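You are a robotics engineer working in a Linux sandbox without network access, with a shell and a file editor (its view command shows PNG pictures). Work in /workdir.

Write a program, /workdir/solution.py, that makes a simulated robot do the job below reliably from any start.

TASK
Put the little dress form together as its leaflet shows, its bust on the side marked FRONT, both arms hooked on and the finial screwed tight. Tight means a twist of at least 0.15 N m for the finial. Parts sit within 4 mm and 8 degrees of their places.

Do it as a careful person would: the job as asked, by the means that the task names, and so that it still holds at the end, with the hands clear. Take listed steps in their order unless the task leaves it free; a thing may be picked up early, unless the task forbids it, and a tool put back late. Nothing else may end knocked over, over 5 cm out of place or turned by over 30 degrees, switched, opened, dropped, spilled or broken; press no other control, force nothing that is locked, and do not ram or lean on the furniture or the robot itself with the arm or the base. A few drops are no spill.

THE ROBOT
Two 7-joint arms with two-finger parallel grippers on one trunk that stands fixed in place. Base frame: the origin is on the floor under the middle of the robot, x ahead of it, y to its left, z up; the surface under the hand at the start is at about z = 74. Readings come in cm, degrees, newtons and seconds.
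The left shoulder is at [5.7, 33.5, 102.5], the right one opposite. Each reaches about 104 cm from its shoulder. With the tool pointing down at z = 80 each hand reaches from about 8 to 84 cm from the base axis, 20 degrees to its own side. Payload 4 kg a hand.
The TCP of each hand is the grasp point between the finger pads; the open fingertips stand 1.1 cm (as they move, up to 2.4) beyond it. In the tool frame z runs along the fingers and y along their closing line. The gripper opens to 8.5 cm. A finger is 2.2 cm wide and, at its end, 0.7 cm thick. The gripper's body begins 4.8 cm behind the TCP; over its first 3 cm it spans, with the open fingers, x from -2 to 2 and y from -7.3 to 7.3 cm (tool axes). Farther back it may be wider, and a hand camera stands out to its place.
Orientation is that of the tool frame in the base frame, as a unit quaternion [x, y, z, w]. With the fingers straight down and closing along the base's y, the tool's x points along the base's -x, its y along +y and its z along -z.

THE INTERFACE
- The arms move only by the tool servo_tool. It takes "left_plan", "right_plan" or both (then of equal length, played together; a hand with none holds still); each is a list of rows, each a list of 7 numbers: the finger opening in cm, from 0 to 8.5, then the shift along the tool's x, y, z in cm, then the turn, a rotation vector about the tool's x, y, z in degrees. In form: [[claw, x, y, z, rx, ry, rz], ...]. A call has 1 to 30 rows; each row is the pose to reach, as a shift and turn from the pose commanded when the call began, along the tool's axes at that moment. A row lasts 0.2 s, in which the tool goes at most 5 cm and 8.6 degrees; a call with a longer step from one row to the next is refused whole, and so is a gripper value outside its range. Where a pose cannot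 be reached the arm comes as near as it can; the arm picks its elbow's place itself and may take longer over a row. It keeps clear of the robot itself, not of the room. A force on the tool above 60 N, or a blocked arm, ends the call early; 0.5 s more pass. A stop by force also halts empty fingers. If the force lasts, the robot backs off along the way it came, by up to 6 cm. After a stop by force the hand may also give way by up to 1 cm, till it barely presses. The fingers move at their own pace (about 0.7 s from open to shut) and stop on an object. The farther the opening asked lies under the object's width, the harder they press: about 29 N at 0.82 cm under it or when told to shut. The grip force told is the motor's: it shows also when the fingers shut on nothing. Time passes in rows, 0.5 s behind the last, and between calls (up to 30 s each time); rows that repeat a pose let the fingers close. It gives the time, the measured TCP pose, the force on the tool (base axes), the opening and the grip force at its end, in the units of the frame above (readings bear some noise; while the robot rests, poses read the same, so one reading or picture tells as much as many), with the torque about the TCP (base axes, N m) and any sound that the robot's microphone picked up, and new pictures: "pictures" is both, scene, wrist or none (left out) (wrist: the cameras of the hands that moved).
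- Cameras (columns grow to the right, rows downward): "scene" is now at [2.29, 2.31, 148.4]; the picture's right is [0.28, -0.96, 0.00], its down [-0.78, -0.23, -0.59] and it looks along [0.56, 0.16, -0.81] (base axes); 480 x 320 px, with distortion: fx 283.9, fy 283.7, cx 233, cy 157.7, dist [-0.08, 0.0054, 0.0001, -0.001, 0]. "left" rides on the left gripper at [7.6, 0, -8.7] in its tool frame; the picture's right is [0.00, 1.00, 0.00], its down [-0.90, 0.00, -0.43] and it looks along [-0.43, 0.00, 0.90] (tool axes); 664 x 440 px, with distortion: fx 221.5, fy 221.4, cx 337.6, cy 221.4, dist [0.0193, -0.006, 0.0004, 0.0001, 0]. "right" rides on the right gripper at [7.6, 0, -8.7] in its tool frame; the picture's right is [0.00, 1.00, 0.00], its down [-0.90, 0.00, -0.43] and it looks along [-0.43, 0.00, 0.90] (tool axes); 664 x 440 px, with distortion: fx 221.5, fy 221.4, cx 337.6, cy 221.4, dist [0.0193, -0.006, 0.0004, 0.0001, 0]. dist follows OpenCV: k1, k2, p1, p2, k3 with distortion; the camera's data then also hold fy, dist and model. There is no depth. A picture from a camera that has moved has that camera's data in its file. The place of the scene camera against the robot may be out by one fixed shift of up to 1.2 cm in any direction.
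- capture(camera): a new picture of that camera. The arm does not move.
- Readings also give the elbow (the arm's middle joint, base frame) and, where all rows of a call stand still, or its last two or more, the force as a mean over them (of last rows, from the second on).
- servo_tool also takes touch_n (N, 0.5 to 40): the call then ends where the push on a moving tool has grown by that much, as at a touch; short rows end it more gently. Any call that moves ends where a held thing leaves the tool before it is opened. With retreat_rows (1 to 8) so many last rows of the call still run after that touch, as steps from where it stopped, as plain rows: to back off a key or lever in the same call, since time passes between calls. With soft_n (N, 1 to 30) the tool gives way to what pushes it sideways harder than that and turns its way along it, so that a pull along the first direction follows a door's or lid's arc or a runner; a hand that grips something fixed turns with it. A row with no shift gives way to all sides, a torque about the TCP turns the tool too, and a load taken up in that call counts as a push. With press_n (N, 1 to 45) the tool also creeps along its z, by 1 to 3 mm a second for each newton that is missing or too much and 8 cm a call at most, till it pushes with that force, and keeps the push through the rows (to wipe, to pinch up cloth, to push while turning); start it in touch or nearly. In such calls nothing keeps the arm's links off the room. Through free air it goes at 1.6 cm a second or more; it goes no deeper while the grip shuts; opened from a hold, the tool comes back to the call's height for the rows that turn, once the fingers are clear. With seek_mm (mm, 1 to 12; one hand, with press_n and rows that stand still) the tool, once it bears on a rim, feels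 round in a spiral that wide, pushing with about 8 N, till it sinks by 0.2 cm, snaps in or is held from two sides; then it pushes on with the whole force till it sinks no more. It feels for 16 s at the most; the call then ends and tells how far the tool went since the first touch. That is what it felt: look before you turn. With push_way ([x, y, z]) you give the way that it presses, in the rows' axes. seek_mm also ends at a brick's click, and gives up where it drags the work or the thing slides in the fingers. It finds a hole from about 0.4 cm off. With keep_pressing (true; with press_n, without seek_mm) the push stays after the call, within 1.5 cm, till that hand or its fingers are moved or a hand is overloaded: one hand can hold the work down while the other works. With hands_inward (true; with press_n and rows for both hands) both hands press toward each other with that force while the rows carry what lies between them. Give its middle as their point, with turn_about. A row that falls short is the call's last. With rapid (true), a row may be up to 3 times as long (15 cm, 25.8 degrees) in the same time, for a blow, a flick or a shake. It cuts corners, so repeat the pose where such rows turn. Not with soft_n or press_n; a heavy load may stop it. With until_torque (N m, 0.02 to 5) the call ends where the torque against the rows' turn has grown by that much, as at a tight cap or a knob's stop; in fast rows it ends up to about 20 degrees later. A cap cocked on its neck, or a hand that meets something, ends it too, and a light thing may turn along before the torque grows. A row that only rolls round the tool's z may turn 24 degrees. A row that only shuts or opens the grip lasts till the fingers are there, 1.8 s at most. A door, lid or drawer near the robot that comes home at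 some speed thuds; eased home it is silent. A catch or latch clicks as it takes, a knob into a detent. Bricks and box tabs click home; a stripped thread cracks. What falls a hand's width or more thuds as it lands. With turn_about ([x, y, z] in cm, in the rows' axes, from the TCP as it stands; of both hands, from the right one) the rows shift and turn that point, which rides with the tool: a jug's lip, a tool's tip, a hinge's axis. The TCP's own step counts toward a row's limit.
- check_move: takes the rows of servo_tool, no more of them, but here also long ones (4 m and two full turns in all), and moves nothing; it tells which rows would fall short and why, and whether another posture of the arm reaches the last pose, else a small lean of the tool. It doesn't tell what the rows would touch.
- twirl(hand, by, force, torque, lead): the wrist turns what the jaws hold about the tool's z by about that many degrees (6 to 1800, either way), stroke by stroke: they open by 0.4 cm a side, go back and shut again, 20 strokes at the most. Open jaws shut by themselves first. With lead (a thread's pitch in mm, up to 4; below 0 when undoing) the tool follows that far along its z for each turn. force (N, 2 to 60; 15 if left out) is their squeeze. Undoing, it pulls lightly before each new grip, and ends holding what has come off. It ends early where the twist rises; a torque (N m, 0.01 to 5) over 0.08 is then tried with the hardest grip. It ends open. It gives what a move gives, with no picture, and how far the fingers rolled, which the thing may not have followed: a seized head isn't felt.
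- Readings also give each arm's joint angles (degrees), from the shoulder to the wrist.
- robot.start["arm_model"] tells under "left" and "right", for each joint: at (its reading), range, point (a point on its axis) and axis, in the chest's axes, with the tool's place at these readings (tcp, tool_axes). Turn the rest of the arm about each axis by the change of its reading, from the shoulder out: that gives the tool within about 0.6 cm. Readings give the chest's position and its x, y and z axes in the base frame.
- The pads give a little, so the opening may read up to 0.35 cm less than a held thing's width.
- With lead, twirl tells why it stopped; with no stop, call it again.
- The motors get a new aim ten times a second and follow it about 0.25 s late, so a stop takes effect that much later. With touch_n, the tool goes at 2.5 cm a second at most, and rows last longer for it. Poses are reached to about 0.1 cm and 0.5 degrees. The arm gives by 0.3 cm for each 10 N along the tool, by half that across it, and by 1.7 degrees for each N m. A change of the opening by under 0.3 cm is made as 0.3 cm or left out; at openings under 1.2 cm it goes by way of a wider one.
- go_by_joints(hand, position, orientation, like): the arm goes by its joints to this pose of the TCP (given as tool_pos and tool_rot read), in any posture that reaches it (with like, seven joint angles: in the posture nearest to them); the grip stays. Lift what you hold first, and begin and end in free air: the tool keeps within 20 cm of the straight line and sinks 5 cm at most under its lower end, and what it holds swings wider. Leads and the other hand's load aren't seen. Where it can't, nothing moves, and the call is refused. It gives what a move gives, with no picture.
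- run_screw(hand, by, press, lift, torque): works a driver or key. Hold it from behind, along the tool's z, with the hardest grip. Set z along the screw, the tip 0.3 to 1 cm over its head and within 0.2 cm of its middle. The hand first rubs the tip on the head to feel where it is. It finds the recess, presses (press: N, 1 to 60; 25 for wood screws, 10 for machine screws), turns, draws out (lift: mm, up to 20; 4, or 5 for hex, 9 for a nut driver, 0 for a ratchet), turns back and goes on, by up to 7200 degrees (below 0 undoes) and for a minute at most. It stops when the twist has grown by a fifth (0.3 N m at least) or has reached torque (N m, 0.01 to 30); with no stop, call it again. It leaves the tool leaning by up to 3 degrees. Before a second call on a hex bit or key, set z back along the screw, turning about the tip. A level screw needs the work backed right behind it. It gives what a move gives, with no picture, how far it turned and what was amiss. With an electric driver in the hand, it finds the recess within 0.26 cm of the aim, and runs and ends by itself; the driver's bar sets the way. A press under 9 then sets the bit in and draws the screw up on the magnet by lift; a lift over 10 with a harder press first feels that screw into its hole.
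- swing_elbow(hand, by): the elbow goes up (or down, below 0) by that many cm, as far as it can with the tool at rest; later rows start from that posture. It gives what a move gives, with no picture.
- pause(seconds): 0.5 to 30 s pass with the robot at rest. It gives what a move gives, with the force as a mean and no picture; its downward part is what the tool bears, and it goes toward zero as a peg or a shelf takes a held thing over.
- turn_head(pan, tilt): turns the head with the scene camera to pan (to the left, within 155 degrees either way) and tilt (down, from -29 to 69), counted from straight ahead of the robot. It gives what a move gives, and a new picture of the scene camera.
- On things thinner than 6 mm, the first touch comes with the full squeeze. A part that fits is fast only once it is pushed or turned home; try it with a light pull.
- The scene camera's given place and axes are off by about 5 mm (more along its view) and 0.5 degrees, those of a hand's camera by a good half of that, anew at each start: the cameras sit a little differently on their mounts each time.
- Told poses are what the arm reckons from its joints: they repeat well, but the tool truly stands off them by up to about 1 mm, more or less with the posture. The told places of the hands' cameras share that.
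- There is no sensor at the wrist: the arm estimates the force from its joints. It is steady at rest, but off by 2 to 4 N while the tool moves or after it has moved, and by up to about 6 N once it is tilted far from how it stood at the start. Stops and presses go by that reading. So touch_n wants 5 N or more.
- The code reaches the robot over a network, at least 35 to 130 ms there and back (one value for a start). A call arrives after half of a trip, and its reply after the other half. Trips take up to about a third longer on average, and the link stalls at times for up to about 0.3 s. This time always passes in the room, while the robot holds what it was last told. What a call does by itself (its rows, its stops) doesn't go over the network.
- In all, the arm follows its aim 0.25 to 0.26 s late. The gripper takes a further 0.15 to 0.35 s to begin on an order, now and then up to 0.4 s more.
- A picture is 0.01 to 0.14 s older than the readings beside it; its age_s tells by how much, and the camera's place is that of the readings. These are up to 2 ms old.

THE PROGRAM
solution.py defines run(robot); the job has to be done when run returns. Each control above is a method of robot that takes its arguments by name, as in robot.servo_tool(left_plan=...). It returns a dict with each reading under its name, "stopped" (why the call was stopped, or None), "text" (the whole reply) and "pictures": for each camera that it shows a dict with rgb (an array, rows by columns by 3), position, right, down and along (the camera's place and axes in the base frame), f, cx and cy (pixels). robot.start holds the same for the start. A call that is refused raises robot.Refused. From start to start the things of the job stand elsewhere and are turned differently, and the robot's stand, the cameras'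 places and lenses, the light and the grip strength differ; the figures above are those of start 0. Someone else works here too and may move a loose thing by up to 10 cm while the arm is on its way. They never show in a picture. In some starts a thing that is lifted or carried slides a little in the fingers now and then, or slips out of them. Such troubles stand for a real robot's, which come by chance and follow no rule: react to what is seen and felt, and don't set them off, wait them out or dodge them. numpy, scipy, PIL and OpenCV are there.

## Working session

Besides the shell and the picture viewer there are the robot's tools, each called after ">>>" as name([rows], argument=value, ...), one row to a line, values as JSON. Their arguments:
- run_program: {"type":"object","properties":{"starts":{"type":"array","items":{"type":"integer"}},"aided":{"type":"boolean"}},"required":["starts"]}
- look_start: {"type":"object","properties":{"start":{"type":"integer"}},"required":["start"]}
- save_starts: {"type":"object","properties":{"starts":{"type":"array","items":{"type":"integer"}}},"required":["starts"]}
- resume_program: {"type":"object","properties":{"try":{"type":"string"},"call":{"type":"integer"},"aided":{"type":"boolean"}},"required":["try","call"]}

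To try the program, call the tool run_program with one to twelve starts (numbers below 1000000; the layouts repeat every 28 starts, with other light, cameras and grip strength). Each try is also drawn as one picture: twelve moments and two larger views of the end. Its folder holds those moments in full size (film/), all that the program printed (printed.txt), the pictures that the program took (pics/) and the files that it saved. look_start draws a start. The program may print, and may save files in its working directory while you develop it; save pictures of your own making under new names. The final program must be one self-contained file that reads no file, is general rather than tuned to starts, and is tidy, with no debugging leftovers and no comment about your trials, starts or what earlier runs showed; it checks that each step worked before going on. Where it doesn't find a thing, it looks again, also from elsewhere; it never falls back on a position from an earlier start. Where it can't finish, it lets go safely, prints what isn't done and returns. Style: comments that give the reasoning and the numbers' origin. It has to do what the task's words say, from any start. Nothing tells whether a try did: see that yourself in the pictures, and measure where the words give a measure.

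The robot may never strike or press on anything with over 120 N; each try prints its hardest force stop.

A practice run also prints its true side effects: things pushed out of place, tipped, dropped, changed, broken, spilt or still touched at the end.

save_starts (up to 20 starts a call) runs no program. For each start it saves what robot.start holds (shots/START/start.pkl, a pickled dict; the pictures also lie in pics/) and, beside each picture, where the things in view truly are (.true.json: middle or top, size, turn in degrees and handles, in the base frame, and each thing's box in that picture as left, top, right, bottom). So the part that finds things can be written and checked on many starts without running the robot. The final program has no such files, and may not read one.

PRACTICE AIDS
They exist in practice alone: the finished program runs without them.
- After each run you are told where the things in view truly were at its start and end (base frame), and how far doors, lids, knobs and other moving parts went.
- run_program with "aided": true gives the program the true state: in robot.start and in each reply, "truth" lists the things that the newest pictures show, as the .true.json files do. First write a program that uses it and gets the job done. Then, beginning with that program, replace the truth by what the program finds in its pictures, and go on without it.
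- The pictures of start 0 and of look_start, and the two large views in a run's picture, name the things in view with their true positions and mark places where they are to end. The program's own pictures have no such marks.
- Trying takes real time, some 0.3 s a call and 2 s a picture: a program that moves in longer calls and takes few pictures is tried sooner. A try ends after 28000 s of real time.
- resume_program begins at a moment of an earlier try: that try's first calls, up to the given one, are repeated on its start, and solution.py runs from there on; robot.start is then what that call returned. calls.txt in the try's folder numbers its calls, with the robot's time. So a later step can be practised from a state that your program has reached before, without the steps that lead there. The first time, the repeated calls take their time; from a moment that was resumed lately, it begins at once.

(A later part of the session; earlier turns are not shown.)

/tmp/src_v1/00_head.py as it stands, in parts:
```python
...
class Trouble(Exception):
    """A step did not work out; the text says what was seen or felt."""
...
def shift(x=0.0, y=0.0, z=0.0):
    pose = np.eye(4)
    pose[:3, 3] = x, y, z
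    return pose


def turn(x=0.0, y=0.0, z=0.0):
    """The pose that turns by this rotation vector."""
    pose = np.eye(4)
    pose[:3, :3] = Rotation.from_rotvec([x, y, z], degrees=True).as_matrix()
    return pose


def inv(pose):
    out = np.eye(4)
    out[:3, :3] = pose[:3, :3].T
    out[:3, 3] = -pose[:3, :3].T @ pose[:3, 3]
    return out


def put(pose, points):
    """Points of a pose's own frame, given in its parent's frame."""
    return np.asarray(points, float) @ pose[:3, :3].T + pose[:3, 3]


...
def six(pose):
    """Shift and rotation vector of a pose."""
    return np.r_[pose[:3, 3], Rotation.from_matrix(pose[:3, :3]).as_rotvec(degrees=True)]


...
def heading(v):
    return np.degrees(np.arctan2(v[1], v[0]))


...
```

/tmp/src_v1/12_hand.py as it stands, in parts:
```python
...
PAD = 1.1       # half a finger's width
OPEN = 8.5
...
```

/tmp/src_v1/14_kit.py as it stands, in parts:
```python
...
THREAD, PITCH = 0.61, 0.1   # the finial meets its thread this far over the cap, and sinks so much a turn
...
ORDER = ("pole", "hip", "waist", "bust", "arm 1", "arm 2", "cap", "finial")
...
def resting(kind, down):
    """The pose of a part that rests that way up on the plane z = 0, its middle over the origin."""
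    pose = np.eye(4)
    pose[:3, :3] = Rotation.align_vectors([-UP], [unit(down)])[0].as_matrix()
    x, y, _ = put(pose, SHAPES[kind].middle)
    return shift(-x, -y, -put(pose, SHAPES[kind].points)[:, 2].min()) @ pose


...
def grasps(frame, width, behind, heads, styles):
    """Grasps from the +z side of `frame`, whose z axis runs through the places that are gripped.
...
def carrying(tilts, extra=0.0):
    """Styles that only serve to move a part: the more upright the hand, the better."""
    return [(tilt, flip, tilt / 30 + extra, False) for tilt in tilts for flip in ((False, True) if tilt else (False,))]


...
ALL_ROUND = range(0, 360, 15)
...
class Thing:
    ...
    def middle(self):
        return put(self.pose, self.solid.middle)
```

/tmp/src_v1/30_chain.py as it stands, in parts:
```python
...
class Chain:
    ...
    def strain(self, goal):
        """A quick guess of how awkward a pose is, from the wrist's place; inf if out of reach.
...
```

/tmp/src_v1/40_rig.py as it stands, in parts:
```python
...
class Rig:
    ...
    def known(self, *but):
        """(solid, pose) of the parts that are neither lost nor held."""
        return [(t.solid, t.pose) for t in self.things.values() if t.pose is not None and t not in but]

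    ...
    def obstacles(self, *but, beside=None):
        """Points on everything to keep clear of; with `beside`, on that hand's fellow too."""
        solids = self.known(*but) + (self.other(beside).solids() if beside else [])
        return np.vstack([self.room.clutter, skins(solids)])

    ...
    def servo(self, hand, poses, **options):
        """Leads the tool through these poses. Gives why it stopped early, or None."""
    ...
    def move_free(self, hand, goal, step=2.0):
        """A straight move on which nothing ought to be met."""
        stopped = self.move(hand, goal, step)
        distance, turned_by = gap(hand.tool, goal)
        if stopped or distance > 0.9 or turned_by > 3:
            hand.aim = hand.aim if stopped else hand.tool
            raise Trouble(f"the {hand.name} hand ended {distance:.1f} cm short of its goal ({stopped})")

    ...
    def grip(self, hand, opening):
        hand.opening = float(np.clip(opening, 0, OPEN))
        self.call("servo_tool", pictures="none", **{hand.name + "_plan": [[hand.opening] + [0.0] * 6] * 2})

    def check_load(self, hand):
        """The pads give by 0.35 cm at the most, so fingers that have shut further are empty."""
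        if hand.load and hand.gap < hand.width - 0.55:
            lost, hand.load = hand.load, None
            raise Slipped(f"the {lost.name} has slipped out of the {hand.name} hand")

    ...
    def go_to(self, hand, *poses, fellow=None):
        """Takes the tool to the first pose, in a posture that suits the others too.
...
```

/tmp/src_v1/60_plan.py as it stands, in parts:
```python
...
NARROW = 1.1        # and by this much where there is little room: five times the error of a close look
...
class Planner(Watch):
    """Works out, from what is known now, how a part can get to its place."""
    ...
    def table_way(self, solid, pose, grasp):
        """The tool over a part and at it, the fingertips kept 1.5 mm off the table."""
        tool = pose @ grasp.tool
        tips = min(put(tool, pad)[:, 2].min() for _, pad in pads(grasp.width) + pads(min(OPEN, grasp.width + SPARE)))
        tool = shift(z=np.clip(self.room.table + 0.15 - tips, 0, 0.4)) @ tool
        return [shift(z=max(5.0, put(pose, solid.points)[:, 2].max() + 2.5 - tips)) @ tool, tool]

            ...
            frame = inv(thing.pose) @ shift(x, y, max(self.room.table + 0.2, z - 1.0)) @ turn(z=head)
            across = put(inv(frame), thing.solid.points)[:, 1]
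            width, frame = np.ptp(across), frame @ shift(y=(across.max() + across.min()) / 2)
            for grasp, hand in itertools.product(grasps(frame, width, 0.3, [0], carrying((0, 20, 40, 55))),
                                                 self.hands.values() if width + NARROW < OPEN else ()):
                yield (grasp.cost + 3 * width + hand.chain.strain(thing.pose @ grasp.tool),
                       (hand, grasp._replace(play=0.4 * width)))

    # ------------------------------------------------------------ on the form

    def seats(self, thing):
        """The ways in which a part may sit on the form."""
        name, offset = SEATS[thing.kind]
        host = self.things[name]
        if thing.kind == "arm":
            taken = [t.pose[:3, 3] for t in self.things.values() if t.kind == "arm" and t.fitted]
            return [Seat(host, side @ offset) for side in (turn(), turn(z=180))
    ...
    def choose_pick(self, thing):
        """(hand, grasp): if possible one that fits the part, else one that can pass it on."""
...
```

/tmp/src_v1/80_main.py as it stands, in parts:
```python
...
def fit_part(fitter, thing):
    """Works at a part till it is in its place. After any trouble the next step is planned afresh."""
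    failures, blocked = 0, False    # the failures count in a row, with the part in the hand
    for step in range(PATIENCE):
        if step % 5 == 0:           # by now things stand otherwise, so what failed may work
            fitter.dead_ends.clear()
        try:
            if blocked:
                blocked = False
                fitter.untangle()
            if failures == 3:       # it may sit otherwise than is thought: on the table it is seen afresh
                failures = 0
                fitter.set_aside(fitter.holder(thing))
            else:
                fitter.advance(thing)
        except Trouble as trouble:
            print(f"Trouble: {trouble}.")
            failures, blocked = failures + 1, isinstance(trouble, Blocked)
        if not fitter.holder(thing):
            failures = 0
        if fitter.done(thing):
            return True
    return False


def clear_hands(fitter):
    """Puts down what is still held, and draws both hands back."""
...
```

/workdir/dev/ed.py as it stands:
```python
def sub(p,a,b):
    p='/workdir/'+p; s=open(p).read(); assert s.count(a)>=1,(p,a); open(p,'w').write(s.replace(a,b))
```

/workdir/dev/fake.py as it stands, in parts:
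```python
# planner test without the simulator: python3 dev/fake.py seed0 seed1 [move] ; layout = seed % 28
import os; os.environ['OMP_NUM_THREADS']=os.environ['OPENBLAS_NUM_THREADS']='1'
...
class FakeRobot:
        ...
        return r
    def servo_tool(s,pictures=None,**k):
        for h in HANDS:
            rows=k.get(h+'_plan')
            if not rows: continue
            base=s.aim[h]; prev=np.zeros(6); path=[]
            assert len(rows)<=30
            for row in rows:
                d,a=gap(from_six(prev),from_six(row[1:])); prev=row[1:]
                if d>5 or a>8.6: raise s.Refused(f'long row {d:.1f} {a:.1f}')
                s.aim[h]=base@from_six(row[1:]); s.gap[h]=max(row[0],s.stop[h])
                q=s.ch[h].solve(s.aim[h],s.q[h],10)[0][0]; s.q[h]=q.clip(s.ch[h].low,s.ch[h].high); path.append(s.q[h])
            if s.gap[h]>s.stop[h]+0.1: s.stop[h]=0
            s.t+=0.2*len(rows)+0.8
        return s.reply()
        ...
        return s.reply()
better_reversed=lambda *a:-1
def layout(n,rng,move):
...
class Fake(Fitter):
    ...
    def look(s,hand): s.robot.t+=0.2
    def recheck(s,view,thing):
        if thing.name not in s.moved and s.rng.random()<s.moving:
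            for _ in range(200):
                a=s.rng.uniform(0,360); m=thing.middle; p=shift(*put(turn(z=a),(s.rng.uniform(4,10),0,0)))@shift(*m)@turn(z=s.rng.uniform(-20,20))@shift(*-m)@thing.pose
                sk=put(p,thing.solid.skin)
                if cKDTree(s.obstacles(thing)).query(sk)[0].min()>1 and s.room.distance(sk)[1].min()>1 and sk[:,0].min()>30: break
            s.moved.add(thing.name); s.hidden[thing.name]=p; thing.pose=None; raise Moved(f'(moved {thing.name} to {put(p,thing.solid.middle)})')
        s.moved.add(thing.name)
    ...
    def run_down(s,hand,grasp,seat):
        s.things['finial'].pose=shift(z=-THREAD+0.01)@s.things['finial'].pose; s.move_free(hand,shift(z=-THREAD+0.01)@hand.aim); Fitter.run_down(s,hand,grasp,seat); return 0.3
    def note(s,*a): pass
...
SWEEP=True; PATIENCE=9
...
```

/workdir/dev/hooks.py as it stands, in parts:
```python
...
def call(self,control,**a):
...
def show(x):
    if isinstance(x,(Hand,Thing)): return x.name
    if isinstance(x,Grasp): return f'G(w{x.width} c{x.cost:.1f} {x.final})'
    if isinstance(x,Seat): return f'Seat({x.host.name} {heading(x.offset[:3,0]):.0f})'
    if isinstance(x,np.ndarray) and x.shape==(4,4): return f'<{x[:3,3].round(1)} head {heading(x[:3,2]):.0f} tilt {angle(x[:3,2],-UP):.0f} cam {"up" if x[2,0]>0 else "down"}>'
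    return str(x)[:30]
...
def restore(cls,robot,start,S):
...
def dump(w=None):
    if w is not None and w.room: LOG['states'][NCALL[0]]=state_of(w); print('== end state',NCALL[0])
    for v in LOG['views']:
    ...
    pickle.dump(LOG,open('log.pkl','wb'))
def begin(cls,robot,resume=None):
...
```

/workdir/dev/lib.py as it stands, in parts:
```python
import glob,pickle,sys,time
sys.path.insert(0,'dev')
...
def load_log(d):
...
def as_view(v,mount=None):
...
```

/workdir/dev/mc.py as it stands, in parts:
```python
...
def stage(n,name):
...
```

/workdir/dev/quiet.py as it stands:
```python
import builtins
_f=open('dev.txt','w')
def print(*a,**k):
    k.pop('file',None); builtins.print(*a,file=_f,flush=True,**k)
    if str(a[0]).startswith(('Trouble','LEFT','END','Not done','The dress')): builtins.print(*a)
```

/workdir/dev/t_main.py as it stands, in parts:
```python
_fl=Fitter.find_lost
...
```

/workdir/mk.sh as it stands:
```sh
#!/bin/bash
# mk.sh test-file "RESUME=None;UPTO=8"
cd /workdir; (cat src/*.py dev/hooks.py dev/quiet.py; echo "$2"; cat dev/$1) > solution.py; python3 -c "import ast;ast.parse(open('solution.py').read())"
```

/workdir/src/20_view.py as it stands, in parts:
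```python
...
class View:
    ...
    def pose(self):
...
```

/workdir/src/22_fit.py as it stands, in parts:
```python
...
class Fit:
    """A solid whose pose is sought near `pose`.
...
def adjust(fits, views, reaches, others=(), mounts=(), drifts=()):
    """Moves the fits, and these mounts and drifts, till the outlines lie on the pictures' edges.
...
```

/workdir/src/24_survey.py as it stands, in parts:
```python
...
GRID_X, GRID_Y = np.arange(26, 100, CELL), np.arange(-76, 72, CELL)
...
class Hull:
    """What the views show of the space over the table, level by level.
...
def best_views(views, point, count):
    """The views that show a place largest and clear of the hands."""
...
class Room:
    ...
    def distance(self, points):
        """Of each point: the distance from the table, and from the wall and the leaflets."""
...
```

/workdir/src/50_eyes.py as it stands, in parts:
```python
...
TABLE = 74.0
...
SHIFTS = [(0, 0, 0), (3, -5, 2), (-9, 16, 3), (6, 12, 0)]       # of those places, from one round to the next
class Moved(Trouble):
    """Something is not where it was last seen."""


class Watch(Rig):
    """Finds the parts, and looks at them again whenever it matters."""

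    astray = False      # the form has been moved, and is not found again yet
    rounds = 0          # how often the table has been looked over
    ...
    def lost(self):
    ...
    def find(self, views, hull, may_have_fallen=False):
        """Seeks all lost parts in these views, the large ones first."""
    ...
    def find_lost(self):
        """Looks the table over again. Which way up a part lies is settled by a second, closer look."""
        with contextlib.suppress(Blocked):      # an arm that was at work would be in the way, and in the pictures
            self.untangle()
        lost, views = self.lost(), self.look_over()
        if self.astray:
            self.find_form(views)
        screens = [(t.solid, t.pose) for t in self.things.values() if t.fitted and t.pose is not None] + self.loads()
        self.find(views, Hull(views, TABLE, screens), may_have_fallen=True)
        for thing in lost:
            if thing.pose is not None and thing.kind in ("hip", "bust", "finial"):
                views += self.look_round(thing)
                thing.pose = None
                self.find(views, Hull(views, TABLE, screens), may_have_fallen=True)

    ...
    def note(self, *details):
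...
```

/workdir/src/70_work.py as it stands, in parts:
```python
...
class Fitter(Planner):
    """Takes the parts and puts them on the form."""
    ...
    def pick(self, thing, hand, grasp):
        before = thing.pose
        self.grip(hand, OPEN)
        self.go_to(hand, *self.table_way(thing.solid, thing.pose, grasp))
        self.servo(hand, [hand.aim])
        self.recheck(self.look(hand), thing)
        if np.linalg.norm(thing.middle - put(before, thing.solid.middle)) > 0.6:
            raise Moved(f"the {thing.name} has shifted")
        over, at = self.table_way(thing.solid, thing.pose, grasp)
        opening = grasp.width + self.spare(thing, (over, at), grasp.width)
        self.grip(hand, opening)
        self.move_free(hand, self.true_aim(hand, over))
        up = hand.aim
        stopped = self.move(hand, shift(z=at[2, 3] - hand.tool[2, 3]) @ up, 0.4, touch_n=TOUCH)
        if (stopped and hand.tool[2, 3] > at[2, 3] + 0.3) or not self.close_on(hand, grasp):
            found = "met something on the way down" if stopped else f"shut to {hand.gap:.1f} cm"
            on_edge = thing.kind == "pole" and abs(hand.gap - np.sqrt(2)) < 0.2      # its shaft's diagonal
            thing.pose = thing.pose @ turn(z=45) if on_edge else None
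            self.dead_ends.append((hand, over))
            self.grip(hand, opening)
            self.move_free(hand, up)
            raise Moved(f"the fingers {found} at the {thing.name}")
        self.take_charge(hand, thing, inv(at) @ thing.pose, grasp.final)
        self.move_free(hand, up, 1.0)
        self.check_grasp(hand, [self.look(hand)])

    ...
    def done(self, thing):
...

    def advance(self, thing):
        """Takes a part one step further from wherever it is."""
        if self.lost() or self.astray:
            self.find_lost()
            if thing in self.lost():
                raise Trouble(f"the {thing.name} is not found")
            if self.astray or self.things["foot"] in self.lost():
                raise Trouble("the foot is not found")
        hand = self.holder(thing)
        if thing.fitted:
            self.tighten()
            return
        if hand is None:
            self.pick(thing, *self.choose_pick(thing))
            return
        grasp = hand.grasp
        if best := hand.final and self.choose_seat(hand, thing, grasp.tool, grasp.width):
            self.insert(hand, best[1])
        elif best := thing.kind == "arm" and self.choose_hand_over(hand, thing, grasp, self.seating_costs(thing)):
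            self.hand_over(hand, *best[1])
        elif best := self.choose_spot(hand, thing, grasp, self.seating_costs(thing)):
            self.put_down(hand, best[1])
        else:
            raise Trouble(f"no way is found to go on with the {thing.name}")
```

```bash
cd /workdir; python3 - <<'P'
exec(open('dev/ed.py').read())
sub('src/70_work.py','''        before = thing.pose
        self.grip(hand, OPEN)
        self.go_to(hand, *self.table_way(thing.solid, thing.pose, grasp))
        self.servo(hand, [hand.aim])
        self.recheck(self.look(hand), thing)
''','''        before, (over, at) = thing.pose, self.table_way(thing.solid, thing.pose, grasp)
        self.grip(hand, OPEN)
        self.go_to(hand, over, at)
        self.servo(hand, [hand.aim])
        try:
            self.recheck(self.look(hand), thing)
        finally:
            if thing.pose is None:      # should it turn up in the same place, this view has misled
                self.dead_ends.append((hand, over))
''')
P
cat dev/mc3.py; cat dev/t_topple2.py; cat > /tmp/t3.py <<'P'
import sys; sys.argv=sys.argv[:1]
exec(open('dev/fake.py').read())
start,S=pickle.load(open('/tmp/s206b.pkl','rb'))
w=restore(Fitter,FakeRobot(start),start,S); t=w.things['bust']
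print(t.pose, t.middle, np.interp(t.middle[1],GRID_Y,w.room.back), w.room.distance(put(t.pose,t.solid.points))[1].min())
P
python3 /tmp/t3.py; ls runs/035_start206/pics | tail -8
```

```text
# parts fallen near the form: python3 dev/mc3.py "seeds" "[(name,down)]" rmin rmax
import sys; A2=sys.argv[1:]; sys.argv=sys.argv[:1]
exec(open('dev/mc.py').read())
PATIENCE=12; SWEEP=False
def near_form(w,name,rng,down):
    th=w.things[name]; c=w.things['foot'].middle
    for _ in range(500):
        a=rng.uniform(0,360); r=rng.uniform(float(A2[2]),float(A2[3]))
        p=shift(c[0],c[1],74)@shift(*put(turn(z=a),(r,0,0)))@turn(z=rng.uniform(0,360))@resting(th.kind,down); sk=put(p,th.solid.skin)
        if cKDTree(w.obstacles(th)).query(sk)[0].min()>0.4 and w.room.distance(sk)[1].min()>0.5: return p
for name,down in eval(A2[1]):
    bad=0; N=0; T=time.process_time(); puts=[]
    for n in eval(A2[0]):
        w=stage(n,name); thing=w.things[name]; rng=np.random.default_rng(n); p=thing.pose=near_form(w,name,rng,down); N+=1
        def find_lost(w=w,thing=thing): thing.pose=w.was
        w.find_lost=find_lost
        cp=w.choose_pick
        def choose_pick(t,w=w,cp=cp): w.was=t.pose; return cp(t)
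        w.choose_pick=choose_pick
        out=io.StringIO(); w.tight=True
        with contextlib.redirect_stdout(out): ok=fit_part(w,thing)
        s=out.getvalue(); open(f'/tmp/mc3_{name}{down[-1]}_{n}.txt','w').write(s); puts.append(s.count('put_down'))
        if not ok:
            bad+=1; print('  ',name,n,put(p,thing.solid.middle).round(1),'z head',round(heading(p[:3,2])),'foot',w.things['foot'].middle[:2].round(1),*dict.fromkeys(l for l in s.splitlines() if l.startswith('Trouble')),flush=True)
    print(name,down,bad,'of',N,'puts',puts,f'{time.process_time()-T:.0f}s',flush=True)
def topple(w,thing,down,rng):
    kind=thing.kind; opts=[(g+rng.uniform(0,3),o) for g,o in w.picks(thing,thing.pose,lambda *a:0) if unit(down)@o[1].tool[:3,2]>0.5]
    keep=RESTS[kind]
    def spot(hand,grasp):
        RESTS[kind]=[down]; rests.cache_clear()
        try: return w.choose_spot(hand,thing,grasp,None)
        finally: RESTS[kind]=keep; rests.cache_clear()
    best=cheapest(opts,lambda o:w.table_price(o[0],thing,thing.pose,o[1])+0 if w.table_price(o[0],thing,thing.pose,o[1])<np.inf and spot(*o) else np.inf,1,30)
    if not best: print('no topple'); return
    hand,grasp=best[1]; w.pick(thing,hand,grasp); pose=spot(hand,Grasp(inv(hand.held),hand.width,0,False))[1]
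    over,at=w.table_way(thing.solid,pose,Grasp(inv(hand.held),hand.width,0,False))
    w.go_to(hand,over,at); up=hand.aim; w.move_free(hand,shift(z=rng.uniform(0.5,3))@at); w.let_go(hand,2.5); w.move_free(hand,up); print('TOPPLED',thing.name,down,'at',put(pose,thing.solid.middle))
_fl=Fitter.find_lost
def find_lost(self):
    lost=self.lost(); _fl(self)
    for t in lost: print('   FOUND',t.name,versus(t.kind,t.pose), '' if t.pose is None else -t.pose[2,:3])
Fitter.find_lost=find_lost

class Ready(Exception): pass
def run(robot):
    w=None
    try:
        w=begin(Fitter,robot,RESUME); rng=np.random.default_rng(int(1000*w.things['cap'].middle[0]))
        fit_part(w,w.things['pole']); thing=w.things['finial']; ins=w.insert
        def insert(hand,seat):
            if hand.load is thing: raise Ready
            ins(hand,seat)
        w.insert=insert
        for k in range(2):
            try:
                topple(w,thing,(1,0,-0.17),rng)
                if thing.pose is None and not fit_part(w,thing): print('LEFT finial'); break
            except Trouble as t: print('Trouble while toppling',t)
            except Ready:
                w.set_aside(w.holder(thing)); print('FOUND READY',versus('finial',thing.pose))
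        print('END t',w.time,'cpu',time.process_time()-T0)
    except Exception: traceback.print_exc(file=__import__('sys').stdout)
    finally: dump(w)
[[  0.36   0.77   0.52  74.82]
 [  0.21   0.48  -0.85 -26.65]
 [ -0.91   0.42   0.01  77.34]
 [  0.     0.     0.     1.  ]] [ 77.01 -30.01  77.15] 78.79999999999974 0.6251624876804045
988_left.json
988_left.png
991_left.json
991_left.png
994_left.json
994_left.png
997_left.json
997_left.png
```

```bash
cd /workdir; cat dev/mc.py; cat > dev/mc4.py <<'P'
# parts fallen against a leaflet, or against the foot: python3 dev/mc4.py "seeds" "[(name,down)]" wall|foot [patch]
import sys; A2=sys.argv[1:]; sys.argv=sys.argv[:1]
exec(open('dev/mc.py').read())
PATIENCE=8; SWEEP=False
if len(A2)>3: exec(open(A2[3]).read())
def against(w,name,rng,down):
    th=w.things[name]; c=w.things['foot'].middle; tree=cKDTree(w.obstacles(th))
    for _ in range(5000):
        if A2[2]=='wall': p=shift(rng.uniform(68,92),rng.uniform(-35,15),74)
        else: p=shift(c[0],c[1],74)@shift(*put(turn(z=rng.uniform(0,360)),(rng.uniform(6,14),0,0)))
        p=p@turn(z=rng.uniform(0,360))@resting(th.kind,down); sk=put(p,th.solid.skin)
        a,b=w.room.distance(sk)[1].min(),tree.query(sk[::3])[0].min()
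        if (0<a<0.8 and b>0.4) if A2[2]=='wall' else (a>0.5 and 0.2<b<0.8): return p
for name,down in eval(A2[1]):
    bad=0; N=0; T=time.process_time(); res=[]
    for n in eval(A2[0]):
        w=stage(n,name); thing=w.things[name]; rng=np.random.default_rng(n); p=thing.pose=against(w,name,rng,down)
        if p is None: continue
        N+=1
        try: h,g=w.choose_pick(thing); res.append('F' if g.final else 's' if g.play!=0.35 else 'd')
        except Trouble: bad+=1; res.append(f'X{n}({put(p,thing.solid.middle)[0]:.0f},{heading(p[:3,2]):.0f})')
    print(name,down,bad,'of',N,*res,f'{time.process_time()-T:.0f}s',flush=True)
P
(timeout 570 python3 dev/mc4.py "range(8)" "[('bust',(-1,0,.17)),('bust',(1,0,.36)),('bust',STANDING),('hip',(1,0,.11)),('hip',STANDING),('hip',(0,0,1))]" wall > /tmp/f1.txt 2>&1 &  timeout 570 python3 dev/mc4.py "range(8)" "[('cap',STANDING),('finial',(1,0,-.17)),('waist',STANDING),('waist',(1,0,0)),('arm 1',RESTS['arm'][0]),('pole',RESTS['pole'][0])]" wall > /tmp/f2.txt 2>&1; wait); cat /tmp/f1.txt /tmp/f2.txt
```

```text
# how often is there no way to take a displaced part: python3 dev/mc.py "seeds" "names" [rest index]
import sys; ARGS=sys.argv[1:]; sys.argv=sys.argv[:1]
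exec(open('dev/fake.py').read())
def stage(n,name):
    with contextlib.redirect_stdout(io.StringIO()): w=Fake(n,0)
    for k in ORDER[:ORDER.index(name)]:
        t=w.things[k]; s=w.seats(t)[0]; t.pose=s.host.pose@s.offset; t.fitted=True
    return w
def displace(w,name,rng,down=None):
    thing=w.things[name]; m=thing.middle; keep=thing.pose
    for _ in range(500):
        p=keep if down is None else shift(m[0],m[1],74)@resting(thing.kind,down)
        p=shift(*put(turn(z=rng.uniform(0,360)),(rng.uniform(2,10),0,0)))@shift(*m)@turn(z=rng.uniform(-180,180)*(0.3 if thing.kind=='pole' else 1))@shift(*-m)@p
        sk=put(p,thing.solid.skin)
        if cKDTree(w.obstacles(thing)).query(sk)[0].min()>1 and w.room.distance(sk)[1].min()>1 and sk[:,0].min()>30: return p
if __name__=='__main__' and ARGS:
  for name in ARGS[1].split(','):
    bad=0; N=0; T=time.process_time()
    for n in eval(ARGS[0]):
        w=stage(n,name); thing=w.things[name]; keep=thing.pose; rng=np.random.default_rng(n)
        for k in range(3):
            thing.pose=keep; thing.pose=displace(w,name,rng,eval(ARGS[2]) if len(ARGS)>2 else None); N+=1
            try: w.choose_pick(thing)
            except Trouble:
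                bad+=1; near=cKDTree(w.obstacles(thing)).query(put(thing.pose,thing.solid.skin))[0].min()
                print('  ',name,n,k,thing.middle.round(1),'yaw',round(heading(thing.pose[:3,0 if thing.pose[2,2]>.9 else 2])),'foot',w.things['foot'].middle[:2].round(1),f'near {near:.1f} back {w.room.distance(put(thing.pose,thing.solid.skin))[1].min():.1f}',flush=True)
    print(name,bad,'of',N,f'{time.process_time()-T:.0f}s',flush=True)
bust (-1, 0, 0.17) 0 of 8 d d F d d F d F 12s
bust (1, 0, 0.36) 4 of 8 d X1(82,-58) X2(83,-114) F X4(84,-134) d d X7(77,-85) 11s
bust (0, 0, -1) 0 of 8 F F F F F F F F 15s
hip (1, 0, 0.11) 1 of 8 d d d d d X5(78,117) d s 14s
hip (0, 0, -1) 0 of 8 s d d d F d d d 11s
hip (0, 0, 1) 2 of 8 d d d X3(82,156) d X5(91,-171) d s 13s
cap (0, 0, -1) 0 of 8 F s F F F F F F 10s
finial (1, 0, -0.17) 0 of 8 s s s s s d d s 14s
waist (0, 0, -1) 0 of 8 F d d s F s d d 12s
waist (1, 0, 0) 0 of 8 s d s d s s d d 8s
arm 1 (1, -0.115, -0.034) 2 of 8 d d d X3(91,106) d d s X7(79,94) 7s
pole (1, 0, 0.085) 0 of 8 d d F d d F d d 14s
```

```bash
cd /workdir; cat > /tmp/p1.py <<'P'
def snatches(self, thing):
    x, y, z = thing.middle
    for head, along in itertools.product(ALL_ROUND, (0, -1.5, 1.5, -3, 3, -4, 4)):
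        frame = inv(thing.pose) @ shift(x, y, max(self.room.table + 0.2, z - 1.0)) @ turn(z=head) @ shift(x=along)
        skin = put(inv(frame), thing.solid.skin)
        halves = [skin[(np.abs(skin[:, 0] - side) < PAD / 2) & (skin[:, 2] > 0), 1] for side in (-PAD / 2, PAD / 2)]
        if min(map(len, halves)) == 0:
            continue
        across = np.concatenate(halves)
        slant = abs(halves[0].max() - halves[1].max()) + abs(halves[0].min() - halves[1].min())
        width, frame = np.ptp(across), frame @ shift(y=(across.max() + across.min()) / 2)
        for grasp, hand in itertools.product(grasps(frame, width, 0.3, [0], carrying((0, 20, 40, 55))),
                                             self.hands.values() if width + NARROW < OPEN and slant < 1.2 else ()):
            yield (grasp.cost + abs(along) + 8 * slant + hand.chain.strain(thing.pose @ grasp.tool),
                   (hand, grasp._replace(play=0.4 * width)))
Planner.snatches=snatches
P
(timeout 570 python3 dev/mc4.py "range(12)" "[('bust',(1,0,.36)),('bust',(1,0,-.37)),('hip',(1,0,.11)),('hip',(0,0,1))]" wall /tmp/p1.py > /tmp/f1.txt 2>&1 &  timeout 570 python3 dev/mc4.py "range(12)" "[('finial',(1,0,-.17)),('arm 1',RESTS['arm'][0]),('bust',(-1,0,.17)),('waist',STANDING)]" wall /tmp/p1.py > /tmp/f2.txt 2>&1; wait); cat /tmp/f1.txt /tmp/f2.txt
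```

```text
bust (1, 0, 0.36) 0 of 12 d s s F s d d s s s F d 20s
bust (1, 0, -0.37) 0 of 12 F F d F F F F F F d F d 58s
hip (1, 0, 0.11) 1 of 12 d d d d d X5(78,117) d s d d d d 15s
hip (0, 0, 1) 2 of 12 d d d X3(82,156) d X5(91,-171) d s d s s s 15s
finial (1, 0, -0.17) 1 of 12 s s s s s d d s d d X10(76,27) d 37s
arm 1 (1, -0.115, -0.034) 1 of 12 d d d X3(91,106) d d s s d d d d 11s
bust (-1, 0, 0.17) 0 of 12 d d F d d F d F F s F F 13s
waist (0, 0, -1) 0 of 12 F d d s F s d d F d d d 11s
```

```bash
cd /workdir; python3 - <<'P'
s=open('src/60_plan.py').read()
a=s.index('    def snatches(self, thing):'); b=s.index('    # ------------------------------------------------------------ on the form')
s=s[:a]+'''    def snatches(self, thing):
        """Like `picks`, but across a part just as it lies, wherever its two sides are about parallel.

        It may well turn between the pads, so its width is not sure.
        """
        x, y, z = thing.middle
        for head, along in itertools.product(ALL_ROUND, (0, -1.5, 1.5, -3, 3, -4, 4)):
            frame = inv(thing.pose) @ shift(x, y, max(self.room.table + 0.2, z - 1.0)) @ turn(z=head) @ shift(x=along)
            skin = put(inv(frame), thing.solid.skin)
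            halves = [skin[(np.abs(skin[:, 0] - side) < PAD / 2) & (skin[:, 2] > 0), 1] for side in (-PAD / 2, PAD / 2)]
            if not min(map(len, halves)):
                continue
            sides = np.array([(half.min(), half.max()) for half in halves])     # under each half of the pads
            width, slant = np.ptp(sides), np.ptp(sides, axis=0).sum()
            if width + NARROW > OPEN or slant > 1.2:
                continue
            frame = frame @ shift(y=sides.min() + width / 2)
            for grasp, hand in itertools.product(grasps(frame, width, 0.3, [0], carrying((0, 20, 40, 55))),
                                                 self.hands.values()):
                yield (grasp.cost + abs(along) + width + 8 * slant + hand.chain.strain(thing.pose @ grasp.tool),
                       (hand, grasp._replace(play=0.4 * width)))

'''+s[b:]
open('src/60_plan.py','w').write(s)
P
cat >> /tmp/t3.py <<'P'
h,g=w.choose_pick(t); print(h.name,show(t.pose@g.tool),g.width,g.tool[:3,3],g.play)
P
python3 /tmp/t3.py; (timeout 570 python3 dev/mc3.py "range(10)" "[('finial',(1,0,-.17)),('bust',(1,0,.36))]" 6 12 > /tmp/f1.txt 2>&1 &  timeout 570 python3 dev/mc4.py "range(10)" "[('finial',(1,0,-.17)),('arm 1',RESTS['arm'][0]),('bust',(-1,0,.17)),('waist',STANDING),('hip',(1,0,.11)),('cap',STANDING)]" foot > /tmp/f2.txt 2>&1; wait); cat /tmp/f1.txt /tmp/f2.txt
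```

```text
[[  0.36   0.77   0.52  74.82]
 [  0.21   0.48  -0.85 -26.65]
 [ -0.91   0.42   0.01  77.34]
 [  0.     0.     0.     1.  ]] [ 77.01 -30.01  77.15] 78.79999999999974 0.6251624876804045
right <[ 75.3 -27.8  78. ] head -45 tilt 20 cam down> 6.928443697692726 [-0.7   0.12  1.19] 2.7713774790770906
   finial 3 [69.9  8.8 75.3] z head -72 foot [63.5  5. ] Trouble: no way is found to take the finial.
finial (1, 0, -0.17) 1 of 10 puts [2, 1, 2, 0, 2, 2, 1, 1, 1, 2] 171s
bust (1, 0, 0.36) 0 of 10 puts [2, 2, 1, 2, 2, 1, 1, 1, 1, 2] 145s
finial (1, 0, -0.17) 0 of 10 s s d s s d s d s s 30s
arm 1 (1, -0.115, -0.034) 0 of 10 d d s d d d d s d d 12s
bust (-1, 0, 0.17) 0 of 10 F d s d s d d d d F 17s
waist (0, 0, -1) 2 of 10 F X1(72,0) d F X4(77,0) F d d F d 12s
hip (1, 0, 0.11) 0 of 10 d d d d d d d d d d 16s
cap (0, 0, -1) 0 of 10 s F F F F F s F F F 20s
```

```bash
cd /workdir; cat > /tmp/t4.py <<'P'
import sys; A=sys.argv[1:]; sys.argv=sys.argv[:1]
exec(open('dev/fake.py').read().split("better_reversed=")[0])
import re
for d in A:
    txt=open(f'runs/{d}/dev.txt').read(); calls=[int(m) for m in re.findall(r'\[(\d+) t=\S+ cpu=\S+\] find_lost',txt)]
    L=load_log('runs/'+d)
    for c in calls[:3]:
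        k=max(x for x in L['states'] if x<=c); w=restore(Fitter,None,L['start'],L['states'][k])
        vs=[as_view(v) for v in L['views'] if v['call']>c][:8]; out=[]
        fitted=[n for n in ORDER if w.things[n].fitted]; nxt=ORDER[len(fitted)] if len(fitted)<8 else None
        for n in fitted[-2:]+[nxt]*(nxt is not None):
            t=w.things[n]; pose=t.pose if t.fitted else (lambda s:s.host.pose@s.offset)(w.seats(t)[0])
            fit=Fit(t.solid,pose,pose,(0.15,0.15,0.3,0.5,0.5,2)); see=best_views(vs,put(pose,t.solid.middle),4)
            if see: adjust([fit],see,(5,3,2),w.known(t))
            out.append(f"{n}{'' if t.fitted else '(absent)'} {fit.support:.2f}/{fit.seen}/{len(see)}")
        print(d,c,*out,flush=True)
P
python3 /tmp/t4.py 030_start48 030_start82 030_start34 030_start37 028_start41 028_start46 029_start54 028_start52 028_start48
```

```text
030_start48 139 pole 0.49/322/4 hip 0.88/325/4 waist(absent) 0.07/156/4
030_start48 398 arm 2 0.65/28/2 cap 0.93/56/1 finial(absent) 0.00/63/1
030_start48 505 arm 2 0.77/93/2 cap 0.83/135/1 finial(absent) 0.00/0/0
030_start82 303 arm 1 0.86/193/4 arm 2 0.82/133/4 cap(absent) 0.26/196/2
030_start82 351 arm 1 0.87/28/2 arm 2 0.87/44/2 cap(absent) 0.27/61/1
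030_start34 176 hip 0.84/194/4 waist 0.91/182/4 bust(absent) 0.05/720/3
030_start37 99 pole 0.42/320/4 hip(absent) 0.04/319/4
028_start41 334 arm 1 0.96/193/4 arm 2 0.76/205/4 cap(absent) 0.32/198/4
028_start46 383 arm 2 0.81/203/4 cap 0.78/285/3 finial(absent) 0.02/258/3
028_start46 435 arm 2 0.88/31/2 cap 0.95/61/1 finial(absent) 0.01/77/1
028_start46 484 arm 2 0.00/0/1 cap 0.00/0/0 finial(absent) 0.00/0/0
029_start54 366 pole 0.72/313/4 hip 0.28/330/4 waist(absent) 0.57/163/4
029_start54 406 pole 0.48/181/3 hip 0.23/254/3 waist(absent) 0.36/127/3
028_start52 162 hip 0.89/191/4 waist 0.88/184/4 bust(absent) 0.07/696/3
028_start52 224 hip 0.97/195/4 waist 0.90/152/4 bust(absent) 0.03/158/1
028_start48 68 pole(absent) 0.02/399/4
```

```bash
cd /workdir; python3 - <<'P'
exec(open('dev/ed.py').read())
sub('src/50_eyes.py','''    """Something is not where it was last seen."""

''','''    """Something is not where it was last seen."""


class Missing(Trouble):
    """Something has been looked for, and is not found."""

''')
sub('src/50_eyes.py','''        """Looks the table over again. Which way up a part lies is settled by a second, closer look."""''',
'''        """Looks the table over again, and gives the views. How a part lies is settled by a second, closer look."""''')
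sub('src/50_eyes.py','''                self.find(views, Hull(views, TABLE, screens), may_have_fallen=True)

''','''                self.find(views, Hull(views, TABLE, screens), may_have_fallen=True)
        return views

''')
sub('src/70_work.py','''    def advance(self, thing):
        """Takes a part one step further from wherever it is."""
        if self.lost() or self.astray:
            self.find_lost()
            if thing in self.lost():
                raise Trouble(f"the {thing.name} is not found")
            if self.astray or self.things["foot"] in self.lost():
                raise Trouble("the foot is not found")
''','''    def find_on_form(self, thing, views):
        """Seeks a part in its place, into which it falls if it slips just over its entry."""
        for seat in self.seats(thing)[:4]:
            pose = seat.host.pose @ seat.offset @ shift(z=THREAD if thing.kind == "finial" else 0)
            fit = Fit(thing.solid, pose, pose, (0.1, 0.1, 0.3, 0.3, 0.3, 2))
            adjust([fit], views, (5, 3, 2), self.known())
            self.note("on form", thing, fit)
            if fit.seen > 25 and fit.support > 0.5:
                thing.pose, thing.fitted = fit.pose, True
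                return
        raise Missing(f"the {thing.name} is not found")

    def advance(self, thing):
        """Takes a part one step further from wherever it is."""
        if self.lost() or self.astray:
            views = self.find_lost()
            if self.astray or self.things["foot"] in self.lost():
                raise Missing("the foot is not found")
            if thing in self.lost():
                self.find_on_form(thing, views)
                return
''')
s=open('src/80_main.py').read()
s=s.replace('''    failures, blocked = 0, False    # the failures count in a row, with the part in the hand
''','''    failures, blocked = 0, False    # the failures count in a row, with the part in the hand
    searches = 0                    # those in vain
''').replace('''            failures, blocked = failures + 1, isinstance(trouble, Blocked)
''','''            failures, blocked = failures + 1, isinstance(trouble, Blocked)
            searches += isinstance(trouble, Missing)
''').replace('''        if fitter.done(thing):
            return True
    return False
''','''        if fitter.done(thing) or searches > len(SHIFTS):    # by then it has looked from all its places
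            break
    return fitter.done(thing)
''')
open('src/80_main.py','w').write(s)
sub('dev/t_main.py','''    lost=self.lost(); _fl(self)
''','''    lost=self.lost(); views=_fl(self)
''')
sub('dev/t_main.py','''-t.pose[2,:3])
''','''-t.pose[2,:3])
    return views
''')
P
cat src/80_main.py | head -40; cat dev/ev.sh
cat > dev/t_drop.py <<'P'
# practice of the recovery: each part is let fall once, somewhere on its way
exec(open('/workdir/dev/t_main.py').read().split('def run')[0])
RNG=[None]; DROPPED=set(); PLAN={}
def let_fall(self,hand):
    thing=hand.load; DROPPED.add(thing.name); print('   DROP',thing.name,'from',put(hand.tool@hand.held,thing.solid.middle))
    d=put(turn(z=RNG[0].uniform(0,360)),(0.5,0,0.3)); base=hand.aim; hand.opening=min(8.5,hand.width+1.6)
    rows=[[hand.opening,*six(inv(base)@shift(*(k*d))@base).tolist()] for k in (1,2,3,4,4,4,4,4,4)]
    self.call('servo_tool',pictures='none',**{hand.name+'_plan':rows}); hand.aim=hand.tool
    self.grip(hand,8.5); self.grip(hand,8.5); self.grip(hand,0); self.check_load(hand)
_leg=Fitter.leg
def leg(self,hand,posture,halvings=2):
    _leg(self,hand,posture,halvings)
    t=hand.load
    if t and t.name not in DROPPED and t.name in PLAN:
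        m=put(hand.tool@hand.held,t.solid.middle)
        if np.linalg.norm((m-self.things['foot'].middle)[:2])>2.5:
            PLAN[t.name]-=1
            if PLAN[t.name]<0: let_fall(self,hand)
Fitter.leg=leg
_lu=Fitter.line_up
def line_up(self,hand,seat):
    r=_lu(self,hand,seat)
    if hand.load.name in PLAN and hand.load.name not in DROPPED and hand.load.kind in ('cap','finial','arm') and RNG[0].random()<0.4:
        DROPPED.add(hand.load.name); print('   DROP at entry',hand.load.name); self.grip(hand,hand.width+1.2); self.move_free(hand,hand.aim@shift(z=-6)); self.grip(hand,0); self.check_load(hand)
    return r
Fitter.line_up=line_up
PATIENCE=12
def run(robot):
    w=None
    try:
        w=begin(Fitter,robot,RESUME); RNG[0]=rng=np.random.default_rng(int(1000*w.things['cap'].middle[0]))
        for n in rng.permutation(ORDER)[:NDROP]: PLAN[n]=int(rng.choice([0,0,1]))
        print('PLAN',PLAN)
        left = list(itertools.dropwhile(lambda name: w.done(w.things[name]) or fit_part(w, w.things[name]), ORDER[:UPTO]))
        print('LEFT',left)
        if UPTO==8: clear_hands(w)
        print('END t',w.time,'cpu',time.process_time()-T0)
    except Exception: traceback.print_exc(file=__import__('sys').stdout)
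    finally: dump(w)
P
python3 - <<'P'
s=open('/workdir/dev/t_drop.py').read(); m=open('/workdir/dev/t_main.py').read().split('def run')[0]
open('/workdir/dev/t_drop.py','w').write(s.replace("exec(open('/workdir/dev/t_main.py').read().split('def run')[0])\n",m))
P
sed -i 's/w.things\[n\].pose=s.hidden/&/' dev/fake.py; (timeout 500 python3 dev/pitch.py "025*,026*,028*,029*" hip,waist | tail -3 & timeout 500 python3 dev/fake.py "range(0,5)" 0.2; wait)
```

```text
# ---------------------------------------------------------------- the job

PATIENCE = 20       # steps for one part; it needs two to four if nothing goes wrong


def fit_part(fitter, thing):
    """Works at a part till it is in its place. After any trouble the next step is planned afresh."""
    failures, blocked = 0, False    # the failures count in a row, with the part in the hand
    searches = 0                    # those in vain
    for step in range(PATIENCE):
        if step % 5 == 0:           # by now things stand otherwise, so what failed may work
            fitter.dead_ends.clear()
        try:
            if blocked:
                blocked = False
                fitter.untangle()
            if failures == 3:       # it may sit otherwise than is thought: on the table it is seen afresh
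                failures = 0
                fitter.set_aside(fitter.holder(thing))
            else:
                fitter.advance(thing)
        except Trouble as trouble:
            print(f"Trouble: {trouble}.")
            failures, blocked = failures + 1, isinstance(trouble, Blocked)
            searches += isinstance(trouble, Missing)
        if not fitter.holder(thing):
            failures = 0
        if fitter.done(thing) or searches > len(SHIFTS):    # by then it has looked from all its places
            break
    return fitter.done(thing)


def clear_hands(fitter):
    """Puts down what is still held, and draws both hands back."""
    for _ in range(3):
        fitter.dead_ends.clear()
        try:
            for hand in fitter.hands.values():
                if hand.load:
                    fitter.untangle()
#!/bin/bash
# ev.sh RUN... : the events of these runs
for d in "$@"; do for r in /workdir/runs/$d*; do echo "--- $(basename $r)"; grep "Trouble\|stopped\|TEXT\|left out\|On the form\|TOPPLED\|FOUND\|no topple\|LEFT\|Error\|Not done\|not drawn" $(ls $r/dev.txt $r/printed.txt 2>/dev/null | head -1) | grep -v "changed by as much" | cut -c1-${W:-165} | uniq -c | sed 's/^ *1 //' | head -${N:-30}; done; done
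0 LEFT C cpu 32 t 1193 put 1 ho 2 Trouble: (moved hip to [52.63 31.52 76.3 ]). Trouble: (moved finial to [ 77.72 -28.98  75.45]). Traceback (most recent call last): TypeError: 'float' object is not iterable
1 LEFT C cpu 31 t 1155 put 1 ho 2 Trouble: (moved hip to [43.73  7.7  76.3 ]). Trouble: (moved waist to [56.37 20.69 75.3 ]). Traceback (most recent call last): TypeError: 'float' object is not iterable
2 LEFT C cpu 39 t 1282 put 2 ho 2 Trouble: (moved waist to [61.23 21.28 75.3 ]). Trouble: (moved bust to [ 76.26 -20.15  78.  ]). Trouble: (moved arm 1 to [ 51.49 -19.11  74.76]). Traceback (most recent call last): TypeError: 'float' object is not iterable
3 LEFT C cpu 25 t 999 put 0 ho 2 Trouble: (moved bust to [ 69.62 -25.3   78.  ]). Trouble: (moved arm 2 to [ 50.09 -13.92  74.76]). Traceback (most recent call last): TypeError: 'float' object is not iterable
029_start55 83 hip pitch [-3.15  1.9 ] err [ 0.03 -0.02  0.13] est tilt 5.1 true 5 nominal 3.2
029_start55 127 waist pitch [0.13 3.25 4.56] err [-0.07 -0.    0.07] est tilt 1.6 true 2 nominal 3.0
84 rms [0.71 1.07 0.04 0.05 0.38] mean [-0.12  0.34 -0.01  0.03  0.1 ] median abs [0.28 0.35 0.03 0.04 0.04]
4 LEFT C cpu 27 t 1165 put 2 ho 2 Trouble: (moved waist to [52.91  0.09 75.3 ]). Trouble: (moved bust to [ 53.98 -33.96  78.  ]). Traceback (most recent call last): TypeError: 'float' object is not iterable
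```

```bash
cd /workdir; sed -i 's/Fitter.run_down(s,hand,grasp,seat); return 0.3/Fitter.run_down(s,hand,grasp,seat); return [0.3]/' dev/fake.py; timeout 300 python3 dev/fake.py "[0]" 0.2; ./mk.sh t_drop.py "RESUME=None;UPTO=8;NDROP=4"
```

```text
0 ok  cpu 30 t 1209 put 1 ho 2 Trouble: (moved hip to [52.63 31.52 76.3 ]). Trouble: (moved finial to [ 77.72 -28.98  75.45]).
```

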